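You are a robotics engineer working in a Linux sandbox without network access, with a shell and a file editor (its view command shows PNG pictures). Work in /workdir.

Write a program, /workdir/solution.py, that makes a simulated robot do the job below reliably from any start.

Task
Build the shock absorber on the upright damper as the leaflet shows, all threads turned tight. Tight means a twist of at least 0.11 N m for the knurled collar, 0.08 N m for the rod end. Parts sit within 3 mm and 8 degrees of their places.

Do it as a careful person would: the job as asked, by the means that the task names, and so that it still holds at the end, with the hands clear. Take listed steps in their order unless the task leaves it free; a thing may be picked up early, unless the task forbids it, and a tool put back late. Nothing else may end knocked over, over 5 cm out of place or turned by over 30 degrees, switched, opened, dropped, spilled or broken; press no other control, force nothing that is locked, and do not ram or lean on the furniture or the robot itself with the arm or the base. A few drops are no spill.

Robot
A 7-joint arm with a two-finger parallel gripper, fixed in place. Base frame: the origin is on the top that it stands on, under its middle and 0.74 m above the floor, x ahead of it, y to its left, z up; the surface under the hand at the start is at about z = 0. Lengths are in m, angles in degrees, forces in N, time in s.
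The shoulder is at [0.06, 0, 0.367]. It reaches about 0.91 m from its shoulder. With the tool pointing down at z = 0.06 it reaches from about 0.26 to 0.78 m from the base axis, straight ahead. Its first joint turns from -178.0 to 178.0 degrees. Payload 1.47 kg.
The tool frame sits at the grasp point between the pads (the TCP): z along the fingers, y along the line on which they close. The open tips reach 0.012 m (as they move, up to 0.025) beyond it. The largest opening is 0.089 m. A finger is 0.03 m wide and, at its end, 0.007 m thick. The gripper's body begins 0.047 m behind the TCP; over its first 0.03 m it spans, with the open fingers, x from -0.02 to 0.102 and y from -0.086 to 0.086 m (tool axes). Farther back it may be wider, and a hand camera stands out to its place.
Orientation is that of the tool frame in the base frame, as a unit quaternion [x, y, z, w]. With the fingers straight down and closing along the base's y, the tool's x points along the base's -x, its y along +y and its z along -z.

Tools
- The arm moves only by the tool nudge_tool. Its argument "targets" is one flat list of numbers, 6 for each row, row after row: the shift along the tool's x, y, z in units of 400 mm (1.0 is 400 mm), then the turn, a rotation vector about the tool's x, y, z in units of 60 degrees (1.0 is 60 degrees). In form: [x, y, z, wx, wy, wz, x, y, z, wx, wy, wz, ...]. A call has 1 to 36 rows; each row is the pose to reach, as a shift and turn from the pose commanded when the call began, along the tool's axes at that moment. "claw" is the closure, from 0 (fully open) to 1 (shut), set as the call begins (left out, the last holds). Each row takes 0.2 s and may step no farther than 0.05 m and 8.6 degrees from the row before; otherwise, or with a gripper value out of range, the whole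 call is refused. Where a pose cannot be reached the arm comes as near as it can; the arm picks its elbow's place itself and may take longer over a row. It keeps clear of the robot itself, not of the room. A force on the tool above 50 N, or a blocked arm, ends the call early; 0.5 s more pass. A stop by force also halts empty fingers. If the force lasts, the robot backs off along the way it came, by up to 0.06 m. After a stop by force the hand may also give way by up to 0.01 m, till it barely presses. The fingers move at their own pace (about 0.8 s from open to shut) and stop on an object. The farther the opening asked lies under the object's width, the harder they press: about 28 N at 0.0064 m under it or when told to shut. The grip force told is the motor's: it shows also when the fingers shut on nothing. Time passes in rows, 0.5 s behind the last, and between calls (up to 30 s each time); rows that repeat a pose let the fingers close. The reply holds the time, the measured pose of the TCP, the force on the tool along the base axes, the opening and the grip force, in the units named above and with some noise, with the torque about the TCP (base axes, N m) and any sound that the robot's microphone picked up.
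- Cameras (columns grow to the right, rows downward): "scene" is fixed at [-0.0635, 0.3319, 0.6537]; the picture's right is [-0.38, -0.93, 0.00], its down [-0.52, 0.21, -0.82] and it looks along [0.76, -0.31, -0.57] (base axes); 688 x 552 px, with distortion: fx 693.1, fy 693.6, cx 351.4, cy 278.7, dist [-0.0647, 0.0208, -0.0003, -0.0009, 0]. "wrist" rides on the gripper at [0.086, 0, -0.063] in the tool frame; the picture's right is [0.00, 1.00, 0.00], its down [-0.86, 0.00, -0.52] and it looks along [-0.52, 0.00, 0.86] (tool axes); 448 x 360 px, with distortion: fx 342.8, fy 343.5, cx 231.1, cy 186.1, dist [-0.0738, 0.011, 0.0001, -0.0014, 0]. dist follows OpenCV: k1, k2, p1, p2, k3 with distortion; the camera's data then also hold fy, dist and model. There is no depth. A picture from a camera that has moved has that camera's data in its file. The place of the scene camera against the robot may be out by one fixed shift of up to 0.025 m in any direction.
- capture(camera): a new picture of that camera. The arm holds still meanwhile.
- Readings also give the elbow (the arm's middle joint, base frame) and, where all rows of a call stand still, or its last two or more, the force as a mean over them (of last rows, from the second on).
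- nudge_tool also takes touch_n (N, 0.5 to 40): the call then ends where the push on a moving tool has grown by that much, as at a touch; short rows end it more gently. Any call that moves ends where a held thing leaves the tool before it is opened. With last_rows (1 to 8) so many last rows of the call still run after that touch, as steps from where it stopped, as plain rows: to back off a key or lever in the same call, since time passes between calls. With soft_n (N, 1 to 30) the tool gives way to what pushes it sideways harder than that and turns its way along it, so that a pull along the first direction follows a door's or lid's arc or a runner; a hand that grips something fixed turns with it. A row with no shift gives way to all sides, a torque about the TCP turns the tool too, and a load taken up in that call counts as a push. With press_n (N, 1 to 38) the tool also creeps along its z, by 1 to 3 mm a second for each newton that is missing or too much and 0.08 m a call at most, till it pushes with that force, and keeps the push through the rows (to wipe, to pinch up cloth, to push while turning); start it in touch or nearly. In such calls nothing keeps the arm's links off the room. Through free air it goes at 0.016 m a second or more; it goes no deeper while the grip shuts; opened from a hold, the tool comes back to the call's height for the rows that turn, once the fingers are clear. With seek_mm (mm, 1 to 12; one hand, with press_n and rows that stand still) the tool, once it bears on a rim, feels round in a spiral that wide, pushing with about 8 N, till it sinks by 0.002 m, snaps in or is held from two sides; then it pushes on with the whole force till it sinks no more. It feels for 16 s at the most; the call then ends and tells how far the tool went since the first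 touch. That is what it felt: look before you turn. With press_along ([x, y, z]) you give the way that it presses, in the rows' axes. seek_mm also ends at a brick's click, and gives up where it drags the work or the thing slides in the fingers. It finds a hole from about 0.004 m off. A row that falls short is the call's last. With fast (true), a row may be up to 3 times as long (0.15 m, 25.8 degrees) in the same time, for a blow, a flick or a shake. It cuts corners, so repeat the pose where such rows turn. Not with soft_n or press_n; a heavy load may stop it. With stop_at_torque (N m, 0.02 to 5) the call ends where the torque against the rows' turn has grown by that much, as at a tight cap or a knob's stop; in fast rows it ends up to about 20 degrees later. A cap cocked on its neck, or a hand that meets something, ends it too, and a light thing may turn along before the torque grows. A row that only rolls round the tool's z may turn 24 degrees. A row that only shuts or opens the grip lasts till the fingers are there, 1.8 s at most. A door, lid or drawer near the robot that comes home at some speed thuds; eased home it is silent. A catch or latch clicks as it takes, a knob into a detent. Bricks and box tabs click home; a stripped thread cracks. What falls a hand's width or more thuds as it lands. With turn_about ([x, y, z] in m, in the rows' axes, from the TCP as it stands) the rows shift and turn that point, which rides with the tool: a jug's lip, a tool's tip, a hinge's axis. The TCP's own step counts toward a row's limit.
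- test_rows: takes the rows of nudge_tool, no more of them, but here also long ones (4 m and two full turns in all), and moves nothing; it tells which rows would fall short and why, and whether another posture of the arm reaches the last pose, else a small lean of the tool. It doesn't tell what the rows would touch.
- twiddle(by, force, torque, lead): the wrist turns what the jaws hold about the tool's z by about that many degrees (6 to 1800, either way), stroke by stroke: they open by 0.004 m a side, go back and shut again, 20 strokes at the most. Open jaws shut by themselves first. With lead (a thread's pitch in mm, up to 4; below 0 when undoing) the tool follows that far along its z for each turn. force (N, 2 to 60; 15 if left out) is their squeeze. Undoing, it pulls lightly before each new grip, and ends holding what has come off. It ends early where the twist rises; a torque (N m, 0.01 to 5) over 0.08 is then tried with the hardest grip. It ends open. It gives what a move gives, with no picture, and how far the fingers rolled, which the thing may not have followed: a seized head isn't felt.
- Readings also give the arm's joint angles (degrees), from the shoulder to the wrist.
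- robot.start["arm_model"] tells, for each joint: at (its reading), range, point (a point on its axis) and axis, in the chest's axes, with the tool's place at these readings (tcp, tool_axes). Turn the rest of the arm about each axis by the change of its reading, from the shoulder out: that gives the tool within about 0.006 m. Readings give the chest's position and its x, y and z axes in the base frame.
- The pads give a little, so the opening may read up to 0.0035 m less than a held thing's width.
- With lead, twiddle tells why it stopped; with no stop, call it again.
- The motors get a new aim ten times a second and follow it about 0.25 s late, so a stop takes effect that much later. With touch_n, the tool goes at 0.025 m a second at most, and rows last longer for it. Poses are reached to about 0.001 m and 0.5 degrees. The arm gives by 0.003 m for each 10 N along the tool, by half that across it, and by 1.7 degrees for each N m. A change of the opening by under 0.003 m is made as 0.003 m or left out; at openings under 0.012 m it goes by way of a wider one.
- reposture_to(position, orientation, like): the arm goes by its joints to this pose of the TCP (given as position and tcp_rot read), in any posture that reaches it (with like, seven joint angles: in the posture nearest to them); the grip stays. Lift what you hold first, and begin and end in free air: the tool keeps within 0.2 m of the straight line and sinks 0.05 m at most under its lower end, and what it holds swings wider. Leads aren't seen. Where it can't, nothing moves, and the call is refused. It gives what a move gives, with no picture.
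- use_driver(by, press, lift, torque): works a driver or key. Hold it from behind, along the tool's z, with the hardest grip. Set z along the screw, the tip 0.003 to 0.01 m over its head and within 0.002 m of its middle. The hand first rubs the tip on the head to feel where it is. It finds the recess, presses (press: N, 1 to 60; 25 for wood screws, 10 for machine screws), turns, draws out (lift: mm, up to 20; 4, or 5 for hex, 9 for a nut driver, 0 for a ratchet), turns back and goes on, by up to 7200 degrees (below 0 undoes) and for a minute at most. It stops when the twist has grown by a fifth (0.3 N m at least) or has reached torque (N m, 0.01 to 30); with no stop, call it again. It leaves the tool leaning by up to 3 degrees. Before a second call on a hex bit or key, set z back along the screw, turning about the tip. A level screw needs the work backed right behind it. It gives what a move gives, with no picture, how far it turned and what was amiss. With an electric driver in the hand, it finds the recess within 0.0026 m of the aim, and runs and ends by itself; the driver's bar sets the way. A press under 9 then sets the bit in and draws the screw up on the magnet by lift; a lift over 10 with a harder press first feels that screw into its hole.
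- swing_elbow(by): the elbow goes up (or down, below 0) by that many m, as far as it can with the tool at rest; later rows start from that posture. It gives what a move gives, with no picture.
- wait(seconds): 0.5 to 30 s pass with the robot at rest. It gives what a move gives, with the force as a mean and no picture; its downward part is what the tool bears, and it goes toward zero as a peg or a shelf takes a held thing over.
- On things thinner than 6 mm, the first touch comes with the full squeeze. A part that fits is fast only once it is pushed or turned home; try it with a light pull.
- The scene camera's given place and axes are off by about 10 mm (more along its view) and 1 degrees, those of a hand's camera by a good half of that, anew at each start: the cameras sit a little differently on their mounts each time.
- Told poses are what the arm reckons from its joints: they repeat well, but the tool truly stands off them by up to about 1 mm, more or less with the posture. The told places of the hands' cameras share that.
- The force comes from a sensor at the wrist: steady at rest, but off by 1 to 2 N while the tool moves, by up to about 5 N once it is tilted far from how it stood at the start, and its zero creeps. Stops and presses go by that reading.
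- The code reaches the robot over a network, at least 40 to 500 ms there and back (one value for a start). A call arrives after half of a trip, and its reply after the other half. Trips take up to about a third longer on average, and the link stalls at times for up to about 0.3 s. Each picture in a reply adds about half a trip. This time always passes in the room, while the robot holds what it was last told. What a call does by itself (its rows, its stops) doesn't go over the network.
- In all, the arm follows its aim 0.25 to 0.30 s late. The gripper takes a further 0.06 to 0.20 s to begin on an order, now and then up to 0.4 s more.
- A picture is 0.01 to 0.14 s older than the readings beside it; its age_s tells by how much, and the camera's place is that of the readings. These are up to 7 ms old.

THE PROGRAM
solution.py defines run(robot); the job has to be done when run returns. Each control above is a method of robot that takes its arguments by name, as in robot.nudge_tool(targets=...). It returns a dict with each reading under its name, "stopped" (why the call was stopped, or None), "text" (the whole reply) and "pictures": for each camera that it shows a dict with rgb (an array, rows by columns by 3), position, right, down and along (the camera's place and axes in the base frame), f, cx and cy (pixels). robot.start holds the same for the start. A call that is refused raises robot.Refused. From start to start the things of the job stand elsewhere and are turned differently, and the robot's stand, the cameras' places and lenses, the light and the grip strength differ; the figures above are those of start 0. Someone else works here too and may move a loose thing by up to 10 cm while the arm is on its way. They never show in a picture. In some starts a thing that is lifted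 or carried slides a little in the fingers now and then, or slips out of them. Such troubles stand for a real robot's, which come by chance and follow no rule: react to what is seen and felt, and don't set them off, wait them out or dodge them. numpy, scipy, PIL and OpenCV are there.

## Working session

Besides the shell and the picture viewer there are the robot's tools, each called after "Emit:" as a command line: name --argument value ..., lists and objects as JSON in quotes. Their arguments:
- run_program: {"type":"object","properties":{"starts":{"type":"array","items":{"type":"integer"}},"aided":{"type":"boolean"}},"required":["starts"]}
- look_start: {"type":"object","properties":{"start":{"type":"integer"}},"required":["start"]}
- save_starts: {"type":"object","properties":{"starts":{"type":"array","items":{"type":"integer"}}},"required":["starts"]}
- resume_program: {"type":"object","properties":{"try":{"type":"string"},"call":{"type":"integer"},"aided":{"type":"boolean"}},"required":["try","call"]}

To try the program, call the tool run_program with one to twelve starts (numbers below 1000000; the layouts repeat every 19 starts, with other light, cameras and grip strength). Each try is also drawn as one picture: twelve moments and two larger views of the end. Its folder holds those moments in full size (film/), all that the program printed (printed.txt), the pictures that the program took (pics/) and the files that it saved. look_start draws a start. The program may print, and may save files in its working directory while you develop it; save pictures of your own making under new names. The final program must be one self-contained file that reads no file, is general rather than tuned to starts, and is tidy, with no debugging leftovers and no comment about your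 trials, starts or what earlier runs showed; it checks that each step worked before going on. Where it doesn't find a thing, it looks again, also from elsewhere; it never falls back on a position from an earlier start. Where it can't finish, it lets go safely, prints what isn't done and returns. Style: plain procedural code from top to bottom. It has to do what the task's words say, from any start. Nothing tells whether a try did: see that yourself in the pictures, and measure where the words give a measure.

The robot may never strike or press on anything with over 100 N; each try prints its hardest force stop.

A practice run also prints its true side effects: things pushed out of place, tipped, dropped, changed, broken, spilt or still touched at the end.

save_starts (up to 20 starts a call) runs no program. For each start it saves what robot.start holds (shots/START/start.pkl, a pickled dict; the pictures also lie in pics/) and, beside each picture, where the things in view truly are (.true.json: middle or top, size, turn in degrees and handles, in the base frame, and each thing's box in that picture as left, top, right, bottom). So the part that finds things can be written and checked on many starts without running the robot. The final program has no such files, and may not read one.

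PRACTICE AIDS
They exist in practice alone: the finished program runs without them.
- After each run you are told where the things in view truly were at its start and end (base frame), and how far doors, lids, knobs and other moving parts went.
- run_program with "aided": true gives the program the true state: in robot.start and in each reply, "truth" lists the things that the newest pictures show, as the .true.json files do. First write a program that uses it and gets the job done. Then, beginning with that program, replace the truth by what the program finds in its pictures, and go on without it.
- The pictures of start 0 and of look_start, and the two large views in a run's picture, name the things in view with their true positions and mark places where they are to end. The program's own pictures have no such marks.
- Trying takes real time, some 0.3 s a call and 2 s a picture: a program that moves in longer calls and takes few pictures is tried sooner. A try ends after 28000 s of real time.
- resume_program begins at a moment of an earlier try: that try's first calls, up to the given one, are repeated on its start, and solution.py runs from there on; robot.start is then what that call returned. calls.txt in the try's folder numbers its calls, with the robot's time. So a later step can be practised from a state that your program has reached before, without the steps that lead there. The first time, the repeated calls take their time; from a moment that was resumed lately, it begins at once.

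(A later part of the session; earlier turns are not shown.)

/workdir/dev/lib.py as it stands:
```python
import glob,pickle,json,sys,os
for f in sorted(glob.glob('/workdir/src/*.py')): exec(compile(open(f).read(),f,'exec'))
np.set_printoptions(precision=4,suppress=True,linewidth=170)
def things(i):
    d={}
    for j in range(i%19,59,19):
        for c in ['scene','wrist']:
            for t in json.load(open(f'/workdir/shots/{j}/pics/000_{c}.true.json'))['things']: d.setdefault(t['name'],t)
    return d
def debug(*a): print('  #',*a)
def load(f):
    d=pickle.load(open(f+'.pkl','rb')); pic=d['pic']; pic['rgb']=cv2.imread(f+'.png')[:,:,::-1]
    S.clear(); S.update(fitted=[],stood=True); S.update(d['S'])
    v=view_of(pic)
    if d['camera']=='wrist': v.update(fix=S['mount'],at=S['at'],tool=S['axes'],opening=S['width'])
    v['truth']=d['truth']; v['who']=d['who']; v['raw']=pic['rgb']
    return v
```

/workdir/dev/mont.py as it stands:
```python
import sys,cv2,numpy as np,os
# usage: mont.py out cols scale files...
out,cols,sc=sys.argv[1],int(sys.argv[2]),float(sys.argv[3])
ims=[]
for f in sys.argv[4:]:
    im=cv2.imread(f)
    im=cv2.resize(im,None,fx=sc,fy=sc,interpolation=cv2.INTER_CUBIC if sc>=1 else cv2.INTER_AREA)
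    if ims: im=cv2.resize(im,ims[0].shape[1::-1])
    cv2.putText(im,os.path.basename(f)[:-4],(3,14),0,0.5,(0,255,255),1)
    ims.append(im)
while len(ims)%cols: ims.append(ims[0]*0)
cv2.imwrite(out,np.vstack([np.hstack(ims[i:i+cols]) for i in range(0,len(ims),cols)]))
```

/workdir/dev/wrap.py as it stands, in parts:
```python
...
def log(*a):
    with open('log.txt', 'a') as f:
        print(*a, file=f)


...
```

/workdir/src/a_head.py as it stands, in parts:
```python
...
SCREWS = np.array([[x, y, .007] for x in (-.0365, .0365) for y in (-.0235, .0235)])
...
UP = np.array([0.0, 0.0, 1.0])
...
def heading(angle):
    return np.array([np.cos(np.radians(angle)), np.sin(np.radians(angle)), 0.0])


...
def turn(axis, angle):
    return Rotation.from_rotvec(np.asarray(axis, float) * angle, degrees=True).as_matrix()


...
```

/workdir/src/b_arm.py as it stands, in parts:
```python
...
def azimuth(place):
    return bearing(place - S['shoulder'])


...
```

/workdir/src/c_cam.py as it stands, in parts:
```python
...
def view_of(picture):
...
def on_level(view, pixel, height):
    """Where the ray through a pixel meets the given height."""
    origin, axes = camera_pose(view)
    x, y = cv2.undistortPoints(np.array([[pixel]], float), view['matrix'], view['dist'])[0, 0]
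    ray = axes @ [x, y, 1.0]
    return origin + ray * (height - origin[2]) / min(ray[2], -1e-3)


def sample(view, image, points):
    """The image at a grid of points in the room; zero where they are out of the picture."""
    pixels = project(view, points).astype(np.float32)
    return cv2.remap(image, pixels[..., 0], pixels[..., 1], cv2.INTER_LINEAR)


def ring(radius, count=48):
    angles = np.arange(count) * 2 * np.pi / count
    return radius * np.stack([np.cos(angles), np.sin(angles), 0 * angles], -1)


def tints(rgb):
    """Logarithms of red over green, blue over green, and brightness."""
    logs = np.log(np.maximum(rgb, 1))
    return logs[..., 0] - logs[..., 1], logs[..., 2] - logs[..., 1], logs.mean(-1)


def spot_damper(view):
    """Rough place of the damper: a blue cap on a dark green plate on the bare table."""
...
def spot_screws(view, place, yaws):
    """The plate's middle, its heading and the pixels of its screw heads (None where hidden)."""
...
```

Emit:
run_program --starts '[19,20,21,22,23,26,27,28,29,30]' --aided true

```text
start 19: the program ran to its end; ended at 845 s after 371 calls; force stops 0; side effects: none; picture: runs/037_start19/film.png
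truly, at the start (base frame, m): short spring middle [0.599, -0.086, 0.011], turned 87.0 degrees; spring divider middle [0.511, 0.08, 0.005], turned -142.0 degrees; bump stop middle [0.387, 0.057, 0.007], turned 68.0 degrees; long spring middle [0.672, 0.147, 0.024], turned 160.0 degrees; spring cup middle [0.676, 0.072, 0.006], turned 105.0 degrees; knurled collar middle [0.582, 0.12, 0.005], turned -11.0 degrees; rod end middle [0.456, 0.036, 0.006], turned -103.0 degrees; leaflet middle [0.531, -0.219, 0.133], turned -180.0 degrees
truly, at the end (base frame, m): short spring middle [0.565, -0.02, 0.052], turned 10.0 degrees; spring divider middle [0.565, -0.02, 0.065], turned -153.0 degrees; bump stop middle [0.565, -0.019, 0.088], turned 82.0 degrees; long spring middle [0.565, -0.02, 0.09], turned 147.0 degrees; spring cup middle [0.565, -0.02, 0.116], turned 99.0 degrees; knurled collar middle [0.565, -0.02, 0.037], turned -7.0 degrees; rod end middle [0.565, -0.02, 0.138], turned 0.0 degrees; leaflet middle [0.531, -0.219, 0.133], turned -180.0 degrees
The shock absorber is built.

start 20: the program ran to its end; ended at 795 s after 400 calls; force stops 0; side effects: none; picture: runs/037_start20/film.png
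truly, at the start (base frame, m): short spring middle [0.351, 0.485, 0.011], turned 167.0 degrees; spring divider middle [0.335, 0.292, 0.005], turned -108.0 degrees; bump stop middle [0.418, 0.459, 0.007], turned -56.0 degrees; long spring middle [0.323, 0.416, 0.024], turned 158.0 degrees; spring cup middle [0.289, 0.508, 0.006], turned -48.0 degrees; knurled collar middle [0.528, 0.557, 0.005], turned -14.0 degrees; rod end middle [0.475, 0.483, 0.006], turned 24.0 degrees
truly, at the end (base frame, m): short spring middle [0.414, 0.386, 0.052], turned 150.0 degrees; spring divider middle [0.414, 0.386, 0.065], turned -80.0 degrees; bump stop middle [0.414, 0.385, 0.088], turned -113.0 degrees; long spring middle [0.414, 0.385, 0.09], turned 154.0 degrees; spring cup middle [0.414, 0.385, 0.116], turned -68.0 degrees; knurled collar middle [0.414, 0.385, 0.037], turned -33.0 degrees; rod end middle [0.414, 0.385, 0.138], turned 45.0 degrees; leaflet middle [0.542, 0.232, 0.133], turned -135.0 degrees
The shock absorber is built.

start 21: the program ran to its end; ended at 1000 s after 497 calls; force stops 0; side effects: none; picture: runs/037_start21/film.png
truly, at the start (base frame, m): short spring middle [0.571, 0.017, 0.011], turned 80.0 degrees; spring divider middle [0.493, 0.07, 0.005], turned 119.0 degrees; bump stop middle [0.232, 0.126, 0.007], turned -116.0 degrees; long spring middle [0.309, 0.094, 0.024], turned -126.0 degrees; spring cup middle [0.736, 0.02, 0.006], turned -125.0 degrees; knurled collar middle [0.297, -0.068, 0.005], turned 161.0 degrees; rod end middle [0.468, -0.083, 0.006], turned 129.0 degrees
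truly, at the end (base frame, m): short spring middle [0.415, -0.02, 0.052], turned 72.0 degrees; spring divider middle [0.415, -0.02, 0.065], turned 108.0 degrees; bump stop middle [0.415, -0.02, 0.088], turned -157.0 degrees; long spring middle [0.416, -0.02, 0.09], turned -147.0 degrees; spring cup middle [0.415, -0.02, 0.116], turned -128.0 degrees; knurled collar middle [0.415, -0.02, 0.037], turned -157.0 degrees; rod end middle [0.415, -0.02, 0.138], turned 0.0 degrees; leaflet middle [0.395, -0.224, 0.133], turned -180.0 degrees
The shock absorber is built.

start 22: the program ran to its end; ended at 737 s after 388 calls; force stops 0; side effects: none; picture: runs/037_start22/film.png
truly, at the start (base frame, m): short spring middle [0.413, 0.375, 0.011], turned 116.0 degrees; spring divider middle [0.302, 0.055, 0.005], turned -100.0 degrees; bump stop middle [0.571, 0.379, 0.007], turned -56.0 degrees; long spring middle [0.481, 0.306, 0.024], turned 85.0 degrees; spring cup middle [0.326, 0.265, 0.006], turned 80.0 degrees; knurled collar middle [0.384, 0.162, 0.005], turned -24.0 degrees; rod end middle [0.296, 0.196, 0.006], turned -121.0 degrees; leaflet middle [0.544, 0.086, 0.133], turned -135.0 degrees
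truly, at the end (base frame, m): short spring middle [0.413, 0.243, 0.052], turned 117.0 degrees; spring divider middle [0.414, 0.243, 0.065], turned -65.0 degrees; bump stop middle [0.414, 0.244, 0.088], turned -48.0 degrees; long spring middle [0.413, 0.244, 0.09], turned 114.0 degrees; spring cup middle [0.414, 0.244, 0.116], turned 81.0 degrees; knurled collar middle [0.414, 0.244, 0.037], turned -14.0 degrees; rod end middle [0.414, 0.244, 0.138], turned -135.0 degrees; leaflet middle [0.544, 0.086, 0.133], turned -135.0 degrees
The shock absorber is built.

start 23: the program ran to its end; ended at 875 s after 406 calls; force stops 1, the hardest at 50 N; side effects: none; picture: runs/037_start23/film.png
truly, at the start (base frame, m): short spring middle [0.293, -0.343, 0.011], turned -76.0 degrees; spring divider middle [0.137, -0.196, 0.005], turned 22.0 degrees; bump stop middle [0.3, -0.219, 0.007], turned 43.0 degrees; long spring middle [0.35, -0.197, 0.024], turned 136.0 degrees; spring cup middle [0.202, -0.159, 0.006], turned 147.0 degrees; knurled collar middle [0.227, -0.078, 0.005], turned 98.0 degrees; rod end middle [0.432, -0.199, 0.006], turned -32.0 degrees
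truly, at the end (base frame, m): short spring middle [0.243, -0.273, 0.052], turned -60.0 degrees; spring divider middle [0.244, -0.272, 0.065], turned 46.0 degrees; bump stop middle [0.244, -0.272, 0.088], turned -10.0 degrees; long spring middle [0.244, -0.272, 0.09], turned 125.0 degrees; spring cup middle [0.244, -0.272, 0.116], turned 141.0 degrees; knurled collar middle [0.244, -0.272, 0.037], turned 85.0 degrees; rod end middle [0.244, -0.272, 0.138], turned 135.0 degrees; leaflet middle [0.159, -0.445, 0.133], turned 138.0 degrees
The shock absorber is built.

start 26: the program ran to its end; ended at 36 s after 27 calls; force stops 0; side effects: none; picture: runs/037_start26/film.png
truly, at the start (base frame, m): short spring middle [0.318, 0.342, 0.011], turned 7.0 degrees; spring divider middle [0.315, 0.428, 0.005], turned 163.0 degrees; bump stop middle [0.427, 0.582, 0.007], turned -169.0 degrees; long spring middle [0.395, 0.55, 0.024], turned -111.0 degrees; spring cup middle [0.475, 0.477, 0.006], turned -2.0 degrees; knurled collar middle [0.385, 0.464, 0.005], turned 47.0 degrees; rod end middle [0.455, 0.533, 0.006], turned 93.0 degrees
truly, at the end (base frame, m): short spring middle [0.318, 0.342, 0.011], turned 7.0 degrees; spring divider middle [0.315, 0.428, 0.005], turned 163.0 degrees; bump stop middle [0.427, 0.582, 0.007], turned -169.0 degrees; long spring middle [0.395, 0.55, 0.024], turned -111.0 degrees; spring cup middle [0.475, 0.477, 0.006], turned -2.0 degrees; knurled collar middle [0.385, 0.464, 0.005], turned 47.0 degrees; rod end middle [0.455, 0.533, 0.006], turned 93.0 degrees; leaflet middle [0.494, 0.247, 0.133], turned -140.0 degrees
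Stopped, because the damper could not be measured. Not done: knurled collar, short spring, spring divider, bump stop, long spring, spring cup, rod end.

start 27: the program ran to its end; ended at 81 s after 56 calls; force stops 0; side effects: none; picture: runs/037_start27/film.png
truly, at the start (base frame, m): short spring middle [0.285, -0.197, 0.011], turned -156.0 degrees; spring divider middle [0.321, -0.112, 0.005], turned 16.0 degrees; bump stop middle [0.557, -0.506, 0.007], turned 86.0 degrees; long spring middle [0.483, -0.398, 0.024], turned 119.0 degrees; spring cup middle [0.447, -0.325, 0.006], turned -12.0 degrees; knurled collar middle [0.533, -0.294, 0.005], turned -53.0 degrees; rod end middle [0.401, -0.164, 0.006], turned 22.0 degrees; leaflet middle [0.172, -0.368, 0.133], turned 137.0 degrees
truly, at the end (base frame, m): short spring middle [0.285, -0.197, 0.011], turned -156.0 degrees; spring divider middle [0.321, -0.112, 0.005], turned 16.0 degrees; bump stop middle [0.557, -0.506, 0.007], turned 86.0 degrees; long spring middle [0.483, -0.398, 0.024], turned 119.0 degrees; spring cup middle [0.447, -0.325, 0.006], turned -12.0 degrees; knurled collar middle [0.533, -0.294, 0.005], turned -53.0 degrees; rod end middle [0.401, -0.164, 0.006], turned 22.0 degrees; leaflet middle [0.172, -0.368, 0.133], turned 137.0 degrees
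Stopped, because the damper was not found. Not done: knurled collar, short spring, spring divider, bump stop, long spring, spring cup, rod end.

start 28: the program ran to its end; ended at 1088 s after 653 calls; force stops 0; side effects: none; picture: runs/037_start28/film.png
truly, at the start (base frame, m): short spring middle [0.537, 0.54, 0.011], turned 61.0 degrees; spring divider middle [0.286, 0.506, 0.005], turned -109.0 degrees; bump stop middle [0.355, 0.556, 0.007], turned 131.0 degrees; long spring middle [0.328, 0.292, 0.024], turned -68.0 degrees; spring cup middle [0.25, 0.345, 0.006], turned -74.0 degrees; knurled collar middle [0.513, 0.447, 0.005], turned 156.0 degrees; rod end middle [0.443, 0.502, 0.006], turned 120.0 degrees; leaflet middle [0.544, 0.227, 0.133], turned -135.0 degrees
truly, at the end (base frame, m): short spring middle [0.414, 0.385, 0.052], turned 90.0 degrees; spring divider middle [0.414, 0.386, 0.065], turned -126.0 degrees; bump stop middle [0.414, 0.385, 0.088], turned 113.0 degrees; long spring middle [0.414, 0.386, 0.09], turned -70.0 degrees; spring cup middle [0.414, 0.386, 0.116], turned -90.0 degrees; knurled collar middle [0.414, 0.385, 0.037], turned 150.0 degrees; rod end middle [0.414, 0.385, 0.138], turned 45.0 degrees; leaflet middle [0.544, 0.227, 0.133], turned -135.0 degrees
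The shock absorber is built.

start 29: the program ran to its end; ended at 773 s after 388 calls; force stops 0; side effects: none; picture: runs/037_start29/film.png
truly, at the start (base frame, m): short spring middle [0.791, -0.077, 0.011], turned 163.0 degrees; spring divider middle [0.419, 0.042, 0.005], turned -120.0 degrees; bump stop middle [0.402, -0.027, 0.007], turned 149.0 degrees; long spring middle [0.614, 0.03, 0.024], turned -128.0 degrees; spring cup middle [0.693, -0.04, 0.006], turned 44.0 degrees; knurled collar middle [0.483, 0.058, 0.005], turned -22.0 degrees; rod end middle [0.728, 0.082, 0.006], turned 12.0 degrees; leaflet middle [0.51, -0.219, 0.133], turned 180.0 degrees
truly, at the end (base frame, m): short spring middle [0.515, -0.02, 0.052], turned 163.0 degrees; spring divider middle [0.515, -0.02, 0.065], turned -126.0 degrees; bump stop middle [0.515, -0.02, 0.088], turned 173.0 degrees; long spring middle [0.515, -0.02, 0.09], turned -132.0 degrees; spring cup middle [0.515, -0.02, 0.116], turned 48.0 degrees; knurled collar middle [0.515, -0.02, 0.037], turned -74.0 degrees; rod end middle [0.515, -0.02, 0.138], turned 0.0 degrees; leaflet middle [0.51, -0.219, 0.133], turned 180.0 degrees
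The shock absorber is built.

start 30: the program ran to its end; ended at 755 s after 388 calls; force stops 0; side effects: none; picture: runs/037_start30/film.png
truly, at the start (base frame, m): short spring middle [0.602, 0.241, 0.011], turned 72.0 degrees; spring divider middle [0.275, 0.172, 0.005], turned 122.0 degrees; bump stop middle [0.548, 0.157, 0.007], turned 111.0 degrees; long spring middle [0.599, 0.164, 0.024], turned -169.0 degrees; spring cup middle [0.703, 0.194, 0.006], turned 130.0 degrees; knurled collar middle [0.468, 0.21, 0.005], turned -72.0 degrees; rod end middle [0.681, 0.07, 0.006], turned -109.0 degrees; leaflet middle [0.4, -0.121, 0.133], turned -180.0 degrees
truly, at the end (base frame, m): short spring middle [0.466, 0.081, 0.052], turned 48.0 degrees; spring divider middle [0.465, 0.08, 0.065], turned 83.0 degrees; bump stop middle [0.465, 0.08, 0.088], turned 113.0 degrees; long spring middle [0.465, 0.08, 0.09], turned 174.0 degrees; spring cup middle [0.465, 0.08, 0.116], turned 114.0 degrees; knurled collar middle [0.465, 0.08, 0.037], turned -97.0 degrees; rod end middle [0.465, 0.08, 0.138], turned -4.0 degrees; leaflet middle [0.4, -0.121, 0.133], turned -180.0 degrees
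The shock absorber is built.
```

```bash
cd /workdir; python dev/sum.py runs/037_* | cut -c1-420; ls runs/037_start26/*.png | tail -2;  python dev/mont.py w/m.png 4 0.8 runs/037_start26/000.png runs/037_start26/001.png runs/037_start26/002.png runs/037_start26/004.png runs/037_start27/000.png runs/037_start27/001.png runs/037_start27/002.png runs/037_start27/003.png
```

```text
== 037_start19 c371 t844 The shock absorber is built.
    knr:73.2 63.3 shg:51.7 spr:62.8 bup:128.3 99.6 81.1 log:65.9 spp:129.0 110.4 rod:130.2 128.0
    C 0.189 1445.778 -20.778 | shg 0.4 | spr 0.3 | bup -0.1 | log 0.0 | spp 0.2 | ! back -0.01 -1.2 | R 0.320 2162.218 -3.218
== 037_start20 c400 t795 The shock absorber is built.
    knr:72.5 62.4 shg:54.9 spr:70.8 70.2 62.7 bup:128.4 121.5 80.9 log:66.1 spp:128.7 110.3 rod:129.9 127.5
    C 0.301 1457.391 100.121 | SLIDE@021 [ 0.5 -0.5 -3.2] tilt 0 | ! slide short spring -3.4 | shg 0.4 | spr 0.2 | bup 0.1 | log 0.3 | spp 0.5 | ! slide rod end 1.2 | ! back -0.03 -1.1 | R 0.339 2161.483 -2.483
== 037_start21 c497 t999 The shock absorber is built.
    knr:73.7 72.7 70.3 68.1 67.9 68.0 68.3 68.0 68.2 68.1 67.4 67.5 67.4 67.4 67.4 67.4 63.1 shg:52.8 spr:62.7 bup:122.1 81.0 log:65.0 spp:110.2 rod:130.1 128.1
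    ! posture [ -65.   40.   59.  144.  135.  -45. -129.] | ! again knurled collar | C 0.164 1435.079 8.420 | shg 0.1 | spr 0.0 | bup -0.2 | log 0.1 | spp 0.2 | ! back -0.02 -1.0 | R 0.410 2162.361 -3.361
== 037_start22 c388 t737 The shock absorber is built.
    knr:73.8 62.6 shg:52.4 spr:70.4 69.5 61.6 bup:81.0 log:65.6 spp:122.4 110.4 rod:130.7 128.7
    C 0.399 1440.814 -15.814 | shg 0.1 | spr 0.3 | bup 0.1 | log 0.0 | spp 0.3 | ! back 0.0 -1.5 | R 0.439 2162.756 -3.756
== 037_start23 c406 t875 The shock absorber is built.
    knr:62.3 shg:58.9 52.0 spr:63.1 bup:81.0 log:65.9 spp:109.9 rod:130.5 129.9 128.9
    C 0.217 1433.285 -5.285 | shg 0.3 | spr 0.1 | bup -0.2 | log 0.0 | spp 0.0 | ! back 0.0 -0.9 | R 0.359 2161.612 -2.612
== 037_start26 c27 t36 Stopped, because the damper could not be measured. Not done: knurled collar, short spring, spring divider, bump stop, long spring, spring cup, rod end
    
== 037_start27 c56 t81 Stopped, because the damper was not found. Not done: knurled collar, short spring, spring divider, bump stop, long spring, spring cup, rod end.
    
== 037_start28 c653 t1088 The shock absorber is built.
    knr:72.4 63.5 62.7 shg:73.5 52.4 spr:70.7 69.2 68.3 68.5 68.3 68.4 68.4 68.4 68.4 68.2 68.0 68.0 68.0 68.0 68.0 68.0 62.1 bup:128.1 122.2 81.0 log:73.8 73.7 66.1 spp:128.4 114.4 114.4 114.5 114.4 114.4 114.5 114.5 114.5 114.5 114.5 114.5 114.5 114.5 114.5 114.5 114.3 114.3 114.0 114.0 114.0 114.1 113.9 114.2 114.2 114.1 114.1 114.0 114.0 114.0 114.0 113.9 128.7 122.3 110.1 rod:130.6 128.3
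    C 0.204 1429.742 -0.742 | shg 0.8 | ! again spring divider | spr 0.7 | bup 0.3 | log 0.8 | ! again spring cup | ! again spring cup | spp 0.7 | ! back -0.03 -0.9 | R 0.309 2161.951 -2.951
== 037_start29 c388 t773 The shock absorber is built.
    knr:62.6 shg:51.6 spr:62.6 bup:80.8 log:65.4 spp:128.8 128.4 122.3 110.2 rod:130.2 128.1
    C 0.374 1457.158 87.341 | shg -0.2 | spr 0.0 | bup -0.3 | log -0.1 | spp 0.0 | ! back -0.04 -0.9 | R 0.340 2161.845 -2.845
== 037_start30 c388 t755 The shock absorber is built.
    knr:72.8 63.2 shg:52.6 spr:70.1 62.5 bup:128.4 122.4 114.4 80.9 log:65.4 spp:122.0 109.9 rod:129.8 129.1 128.1
    C 0.165 1448.000 -20.500 | shg 0.7 | spr 0.7 | bup 0.5 | SLIDE@028 [ 1.5  0.2 -0.5] tilt 0 | log 0.5 | spp 0.7 | ! back -0.1 -10.2 | R 0.129 2175.545 -5.727
runs/037_start26/010.png
runs/037_start26/film.png
```

View /workdir/w/m.png

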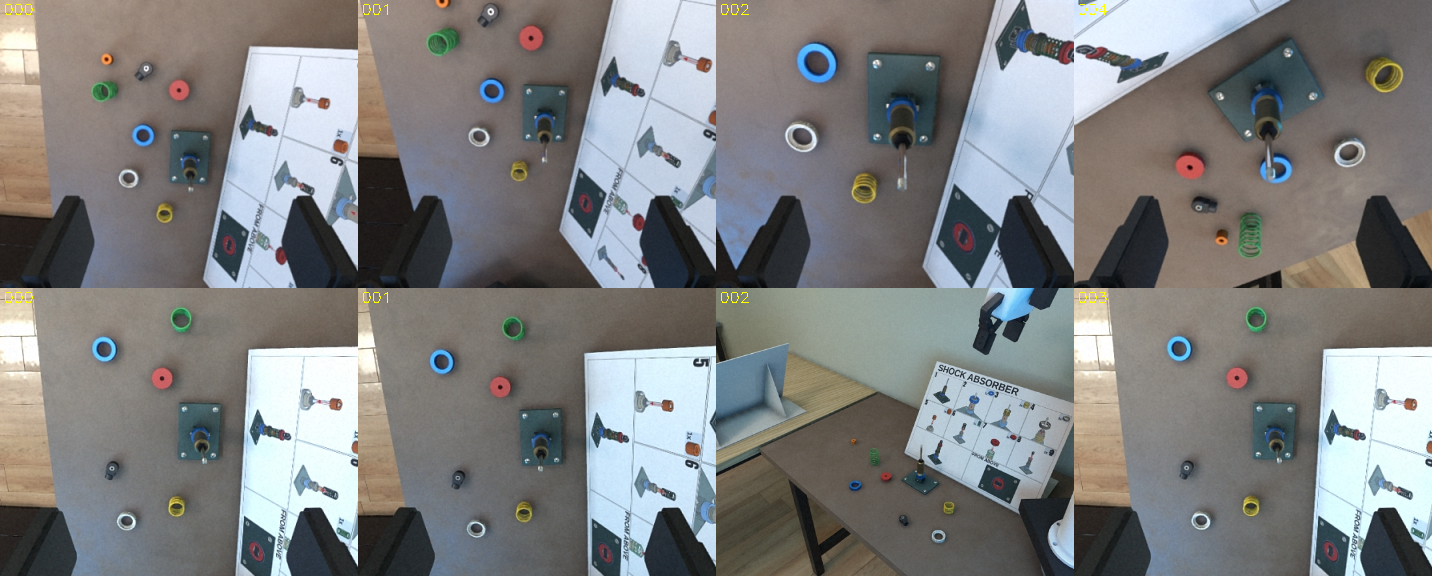

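```bash
cd /workdir; python - <<'E'
exec(open('dev/lib.py').read())
for f in ('000','001','003'):
    v=load('runs/037_start27/'+f); p=spot_damper(v); print(p)
    if p is not None: print(spot_screws(v,p,azimuth(p)+np.arange(-90,90,2)))
v=load('runs/037_start26/000'); p=spot_damper(v); place,yaw,px=spot_screws(v,p,azimuth(p)+np.arange(-90,90,2)); print(p,place,yaw,px)
for k in range(1,11):
    v=load('runs/037_start26/%03d'%k); m,y,px=spot_screws(v,place,yaw+np.arange(-4,5,2)); print(k,m,y,[q is not None for q in px])
E
grep "limit at 50" runs/037_start23/log.txt | cut -c1-420
```

```text
None
None
None
[0.4198 0.394  0.    ] [0.4173 0.389  0.    ] 43.58865682776134 [array([252.3341, 223.7989]), array([217.3542, 221.9091]), array([256.1275, 171.3612]), array([219.7344, 169.5129])]
1 [0.4158 0.3865 0.    ] 43.58865682776134 [True, True, False, True]
2 [0.4148 0.386  0.    ] 43.58865682776134 [False, True, False, True]
3 [0.4158 0.385  0.    ] 45.58865682776134 [False, False, False, True]
4 [0.4138 0.386  0.    ] 43.58865682776134 [False, True, False, False]
5 [0.4128 0.3845 0.    ] 45.58865682776134 [False, False, True, True]
6 [0.4168 0.388  0.    ] 43.58865682776134 [False, True, False, True]
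7 [0.4138 0.389  0.    ] 43.58865682776134 [False, False, False, False]
8 [0.4128 0.388  0.    ] 43.58865682776134 [False, False, False, False]
9 [0.4138 0.3875 0.    ] 43.58865682776134 [True, True, False, True]
10 [0.4168 0.3885 0.    ] 43.58865682776134 [False, False, False, True]
c323 t643 nud 4 move<touch_down<lower<put_on {'touch_n': 3} p [ 243.4 -271.4  167.2] yl -44.7 0.9 e [-0.4  0.8  7.3] F [0.8, 0.1, 0.4] T [-0.15, 0.0, -0.01] w 0.01 j [-91 -10  37 156  11  34 -19] STOP stopped in row 3: the force on the tool passed its limit at 50 N (the readings are from after the stop); the commanded pose is now the measured one 
```

```bash
cd /workdir; python - <<'E'
exec(open('dev/lib.py').read())
v=load('runs/037_start27/000')
red,blue,_=tints(v['rgb'])
count,_,stats,mid=cv2.connectedComponentsWithStats((blue-red>0.7).astype(np.uint8))
for k in range(1,count):
    place=on_level(v,mid[k],.026)*[1,1,0]; d=np.linalg.norm(place-v['origin']); size=np.sqrt(stats[k,4])*d/v['matrix'][0,0]
    if stats[k,4]>3:
        b=[]
        for radii in ((0.022, 0.026, 0.030), (0.065, 0.075, 0.085)):
            seen = sample(v, v['rgb'], np.array([ring(r) + place + 0.005 * UP for r in radii])); seen = seen[seen.min(-1) > 5]
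            b.append(np.round([np.median(t) for t in tints(seen)],2))
        print(mid[k],stats[k,4],round(size,4),b)
ims=[]
for k in (2,3,4,7,8):
    v=load('runs/037_start26/%03d'%k); place=np.array([.4142,.386,0])
    step, half = 0.0005, 110
    x, y = np.meshgrid(*2 * [np.arange(-half, half + 1) * step])
    grid = np.stack([place[0] + x, place[1] + y, 0 * x + SCREWS[0, 2]], -1)
    ims.append(cv2.resize(sample(v,v['rgb'],grid)[...,::-1],None,fx=1.5,fy=1.5))
cv2.imwrite('w/m.png',np.clip(np.hstack(ims)*1.3,0,255))
E
```

```text
[230.4444  29.1111] 9 0.0036 [array([ 0.03, -0.06,  4.88], dtype=float32), array([ 0.04, -0.06,  4.88], dtype=float32)]
[130.9245  76.0734] 477 0.0272 [array([ 0.04, -0.04,  4.91], dtype=float32), array([ 0.04, -0.05,  4.96], dtype=float32)]
[326.4032 175.5161] 62 0.0101 [array([-0.08,  0.  ,  5.44], dtype=float32), array([-0.06,  0.  ,  5.46], dtype=float32)]
[248.4731 180.9581] 167 0.0161 [array([-0.31,  0.06,  4.45], dtype=float32), array([ 0.02, -0.03,  4.8 ], dtype=float32)][ WARN:0@0.576] global loadsave.cpp:1063 imwrite_ Unsupported depth image for selected encoder is fallbacked to CV_8U.
```

View /workdir/w/m.png

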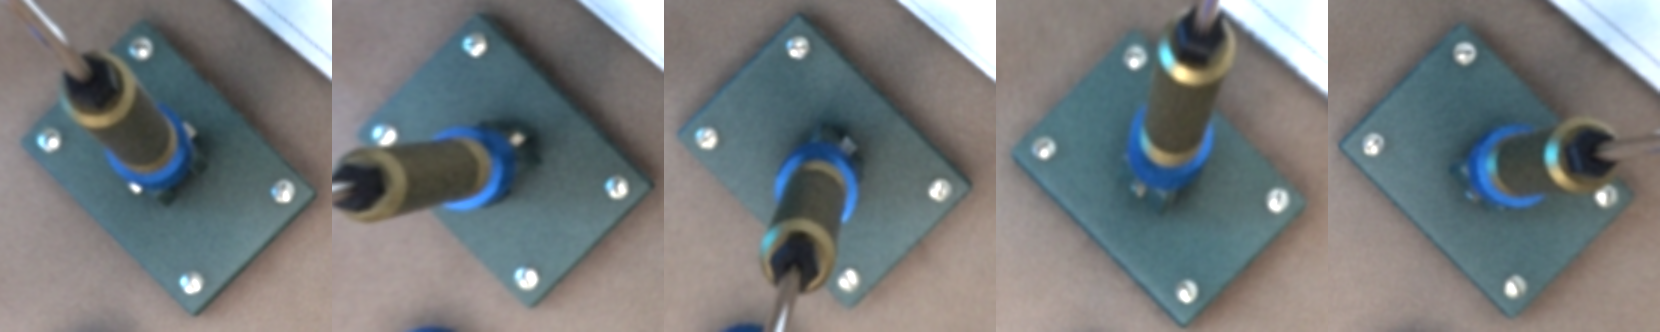

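```bash
cd /workdir; cat > dev/t9.py <<'E'
exec(open('dev/lib.py').read())
import re
D={}
for d in sorted(glob.glob('runs/03[057]_*')+glob.glob('runs/027_*')):
    m=re.findall(r'# calib.*\[(.*)\]',open(d+'/log.txt').read())
    if len(m)==2: D[int(d.split('start')[1])%19]=np.array(m[1].split(),float)
D.setdefault(7,np.array([.4142,.386,0]))
pickle.dump(D,open('w/dampers.pkl','wb')); print(sorted(D))
def views():
    for i in range(59):
        s=pickle.load(open(f'shots/{i}/start.pkl','rb'))
        for c,p in s['pictures'].items(): yield i,c,view_of(p)
    for d in sorted(glob.glob('runs/03[0567]_*')+glob.glob('runs/027_*')+glob.glob('runs/01[89]_*')):
        if os.path.exists(d+'/000.pkl'): yield int(d.split('start')[1]),'close',load(d+'/000')
rows=[]
for i,c,view in views():
    red,blue,_=tints(view['rgb'])
    count,_,stats,mid=cv2.connectedComponentsWithStats((blue-red>0.7).astype(np.uint8))
    for k in range(1,count):
        place=on_level(view,mid[k],.026)*[1,1,0]; d=np.linalg.norm(place-view['origin']); size=np.sqrt(stats[k,4])*d/view['matrix'][0,0]
        if not (0.005 < size < 0.05 and 0.2 < np.linalg.norm(place) < 0.85): continue
        b=[]
        for radii in ((0.022, 0.026, 0.030), (0.065, 0.075, 0.085)):
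            seen = sample(view, view['rgb'], np.array([ring(r) + place + 0.005 * UP for r in radii])); seen = seen[seen.min(-1) > 5]
            if len(seen)>70: b.append([np.median(t) for t in tints(seen)])
        if len(b)==2 and b[1][0]-b[0][0]>0.1:
            true=np.linalg.norm(place-D[i%19])<0.045
            rows.append((i,c,true,*b[0],*b[1],size))
for true in (True,False):
  for c in ('scene','wrist','close'):
    A=np.array([r[3:] for r in rows if r[2]==true and r[1]==c])
    if len(A):
        F=np.c_[A[:,3]-A[:,0],A[:,3]-A[:,4],A[:,5]-A[:,2],A[:,1],A[:,1]-A[:,4],A[:,6]*100]
        print(true,c,len(A),'min',np.round(F.min(0),2),'max',np.round(F.max(0),2))
pickle.dump(rows,open('w/rows.pkl','wb'))
for r in rows:
    if not r[2] and r[6]-r[3]>0.15 and r[8]-r[5]<1.0: print(r[0],r[1],np.round([r[6]-r[3],r[6]-r[7],r[8]-r[5],r[4],r[4]-r[7],r[9]*100],2))
E
python dev/t9.py | head -40
```

```text
[0, 1, 2, 3, 4, 5, 6, 7, 8, 9, 10, 11, 12, 13, 14, 15, 16, 17, 18]
True scene 53 min [ 0.35  0.03  0.26 -0.05  0.09  1.6 ] max [0.43 0.33 0.37 0.08 0.13 2.23]
True wrist 44 min [ 0.19  0.07  0.08 -0.1   0.05  1.68] max [0.42 0.36 0.36 0.06 0.13 2.33]
True close 48 min [ 0.26  0.03  0.19 -0.07  0.07  1.3 ] max [0.42 0.3  0.38 0.08 0.12 2.  ]
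False scene 65 min [ 0.1  -0.46 -1.38 -0.03 -0.02  0.51] max [0.42 0.3  1.54 0.38 0.47 4.97]
False wrist 14 min [ 0.11 -0.12 -0.6  -0.03 -0.    0.53] max [0.3  0.29 1.3  0.3  0.3  4.92]
False close 1 min [ 0.13 -0.07  0.98  0.06  0.03  1.57] max [ 0.13 -0.07  0.98  0.06  0.03  1.57]
0 scene [ 0.23 -0.38  0.05  0.14  0.01  4.41]
1 wrist [ 0.22 -0.12  0.58  0.27  0.23  4.92]
2 scene [0.38 0.18 0.31 0.01 0.1  1.82]
3 scene [ 0.24 -0.08 -0.27  0.14  0.08  0.9 ]
4 scene [ 0.17 -0.1   0.07  0.13  0.08  0.55]
4 scene [ 0.16 -0.11  0.04  0.13  0.09  0.54]
4 scene [ 0.16 -0.09 -0.01  0.14  0.1   0.82]
6 wrist [ 0.29 -0.    0.23  0.29  0.29  4.88]
10 scene [0.16 0.22 0.26 0.1  0.21 0.95]
19 scene [0.16 0.22 0.56 0.1  0.19 1.02]
20 scene [0.37 0.17 0.07 0.37 0.46 0.84]
20 scene [0.38 0.2  0.12 0.36 0.47 0.87]
20 scene [0.39 0.14 0.13 0.38 0.47 0.81]
20 scene [ 0.2  -0.01  0.92  0.05  0.05  1.13]
23 scene [ 0.2  -0.13  0.74  0.31  0.26  2.67]
26 scene [ 0.17 -0.17 -0.01  0.23  0.12  3.24]
32 scene [ 0.26 -0.04 -0.2   0.27  0.22  4.84]
34 scene [ 0.18 -0.07 -0.53  0.18  0.08  2.94]
35 scene [0.38 0.15 0.36 0.03 0.11 1.96]
36 wrist [ 0.16 -0.03  0.92  0.03  0.01  1.23]
39 scene [ 0.18 -0.21  0.03  0.3   0.17  3.94]
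39 scene [0.36 0.19 0.27 0.01 0.11 1.75]
40 scene [ 0.15 -0.46 -0.02  0.19 -0.02  2.8 ]
41 wrist [0.3  0.04 0.03 0.27 0.3  4.75]
44 scene [0.42 0.23 0.34 0.03 0.12 1.78]
45 wrist [0.22 0.07 0.77 0.19 0.24 0.53]
47 scene [ 0.16 -0.09  0.47  0.24  0.24  4.73]
48 scene [ 0.23 -0.09  0.11  0.29  0.24  4.92]
49 scene [ 0.24  0.01 -0.63  0.21  0.24  3.75]
49 scene [ 0.42  0.3   0.35 -0.03  0.13  1.78]
49 wrist [ 0.17  0.29 -0.51  0.03  0.18  1.17]
52 scene [ 0.25 -0.26 -0.07  0.32  0.18  0.69]
52 scene [ 0.21 -0.25 -0.04  0.3   0.19  3.69]
```

```bash
cd /workdir; cat > dev/t10.py <<'E'
exec(open('dev/lib.py').read())
out=[]
for d in sorted(glob.glob('runs/03[0567]_*')+glob.glob('runs/027_*')+glob.glob('runs/01[89]_*')):
    fs=sorted(glob.glob(d+'/*.pkl'))
    L=[pickle.load(open(f,'rb'))['S'].get('leaflet') for f in fs]
    L=[l for l in L if l is not None]
    if not L or len(fs)<14: continue
    v=load(fs[12][:-4]); foot,yaw=L[0]
    a,b=np.meshgrid(np.arange(-.2,.2,.004),np.arange(.01,.06,.004))
    res=[]
    for pts in (foot+a[...,None]*heading(yaw)+b[...,None]*heading(yaw+90), foot+a[...,None]*heading(yaw)+b[...,None]*(heading(yaw-90)*.57+UP*.82)):
        s=sample(v,v['rgb'],pts); s=s[s.min(-1)>5]; r,bl,li=tints(s); res+=[np.median(r-bl),np.median(li)]
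    r,bl,li=tints(v['rgb'])
    out.append((int(d.split('start')[1]),*res,np.percentile(li,99)))
A=np.array(out)
F=np.c_[A[:,1],A[:,3],A[:,1]-A[:,3],A[:,4]-A[:,2],A[:,5]-A[:,4]]
print(len(A),'table tint, paper tint, diff, light diff, p99-paper'); print(np.round(np.percentile(F,[0,10,50,90,100],axis=0),2))
E
python dev/t10.py; python - <<'E'
exec(open('/workdir/dev/lib.py').read())
v=load('/workdir/runs/037_start26/007'); place=np.array([.4142,.386,0])
step, half = 0.0005, 160
x, y = np.meshgrid(*2 * [np.arange(-half, half + 1) * step])
grid = np.stack([place[0] + x, place[1] + y, 0 * x + SCREWS[0, 2]], -1)
flat = np.log(np.maximum(sample(v, np.ascontiguousarray(v['rgb'][..., 0]), grid), 6))
m,yaw,_=spot_screws(v,place,[44,45,46])
i,j=(np.rint((m-place+SCREWS@turn(UP,yaw).T)/step).astype(int)[:,:2]+half)[0]
print((flat[j-13:j+14:2,i-13:i+14:2]*10).astype(int))
E
```

```text
44 table tint, paper tint, diff, light diff, p99-paper
[[ 0.06 -0.24  0.15  0.64  0.01]
 [ 0.09 -0.21  0.27  0.72  0.08]
 [ 0.15 -0.16  0.31  0.78  0.13]
 [ 0.21 -0.09  0.34  0.82  0.17]
 [ 0.31 -0.    0.4   0.88  0.32]]
[[45 45 45 45 44 44 44 43 44 44 44 44 44 44]
 [45 45 45 44 44 43 42 42 42 43 43 43 44 44]
 [45 44 44 44 43 42 41 41 42 42 42 43 43 43]
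 [45 44 44 43 42 41 41 41 41 42 42 42 42 43]
 [44 44 43 42 41 41 41 41 41 41 41 41 42 42]
 [44 43 42 41 41 41 41 42 42 41 41 40 41 41]
 [43 42 41 40 41 42 44 45 45 44 42 40 40 40]
 [42 41 40 40 42 45 47 49 49 47 44 41 40 40]
 [41 40 40 41 44 46 48 49 49 48 46 42 40 40]
 [40 40 40 42 45 46 47 48 47 48 48 45 40 40]
 [40 40 40 43 46 47 49 50 49 49 49 45 41 40]
 [40 40 40 43 46 49 52 53 52 50 48 44 40 40]
 [40 40 40 41 44 49 53 54 52 49 46 42 40 40]
 [40 40 40 40 42 46 50 52 50 46 43 40 40 41]]
```

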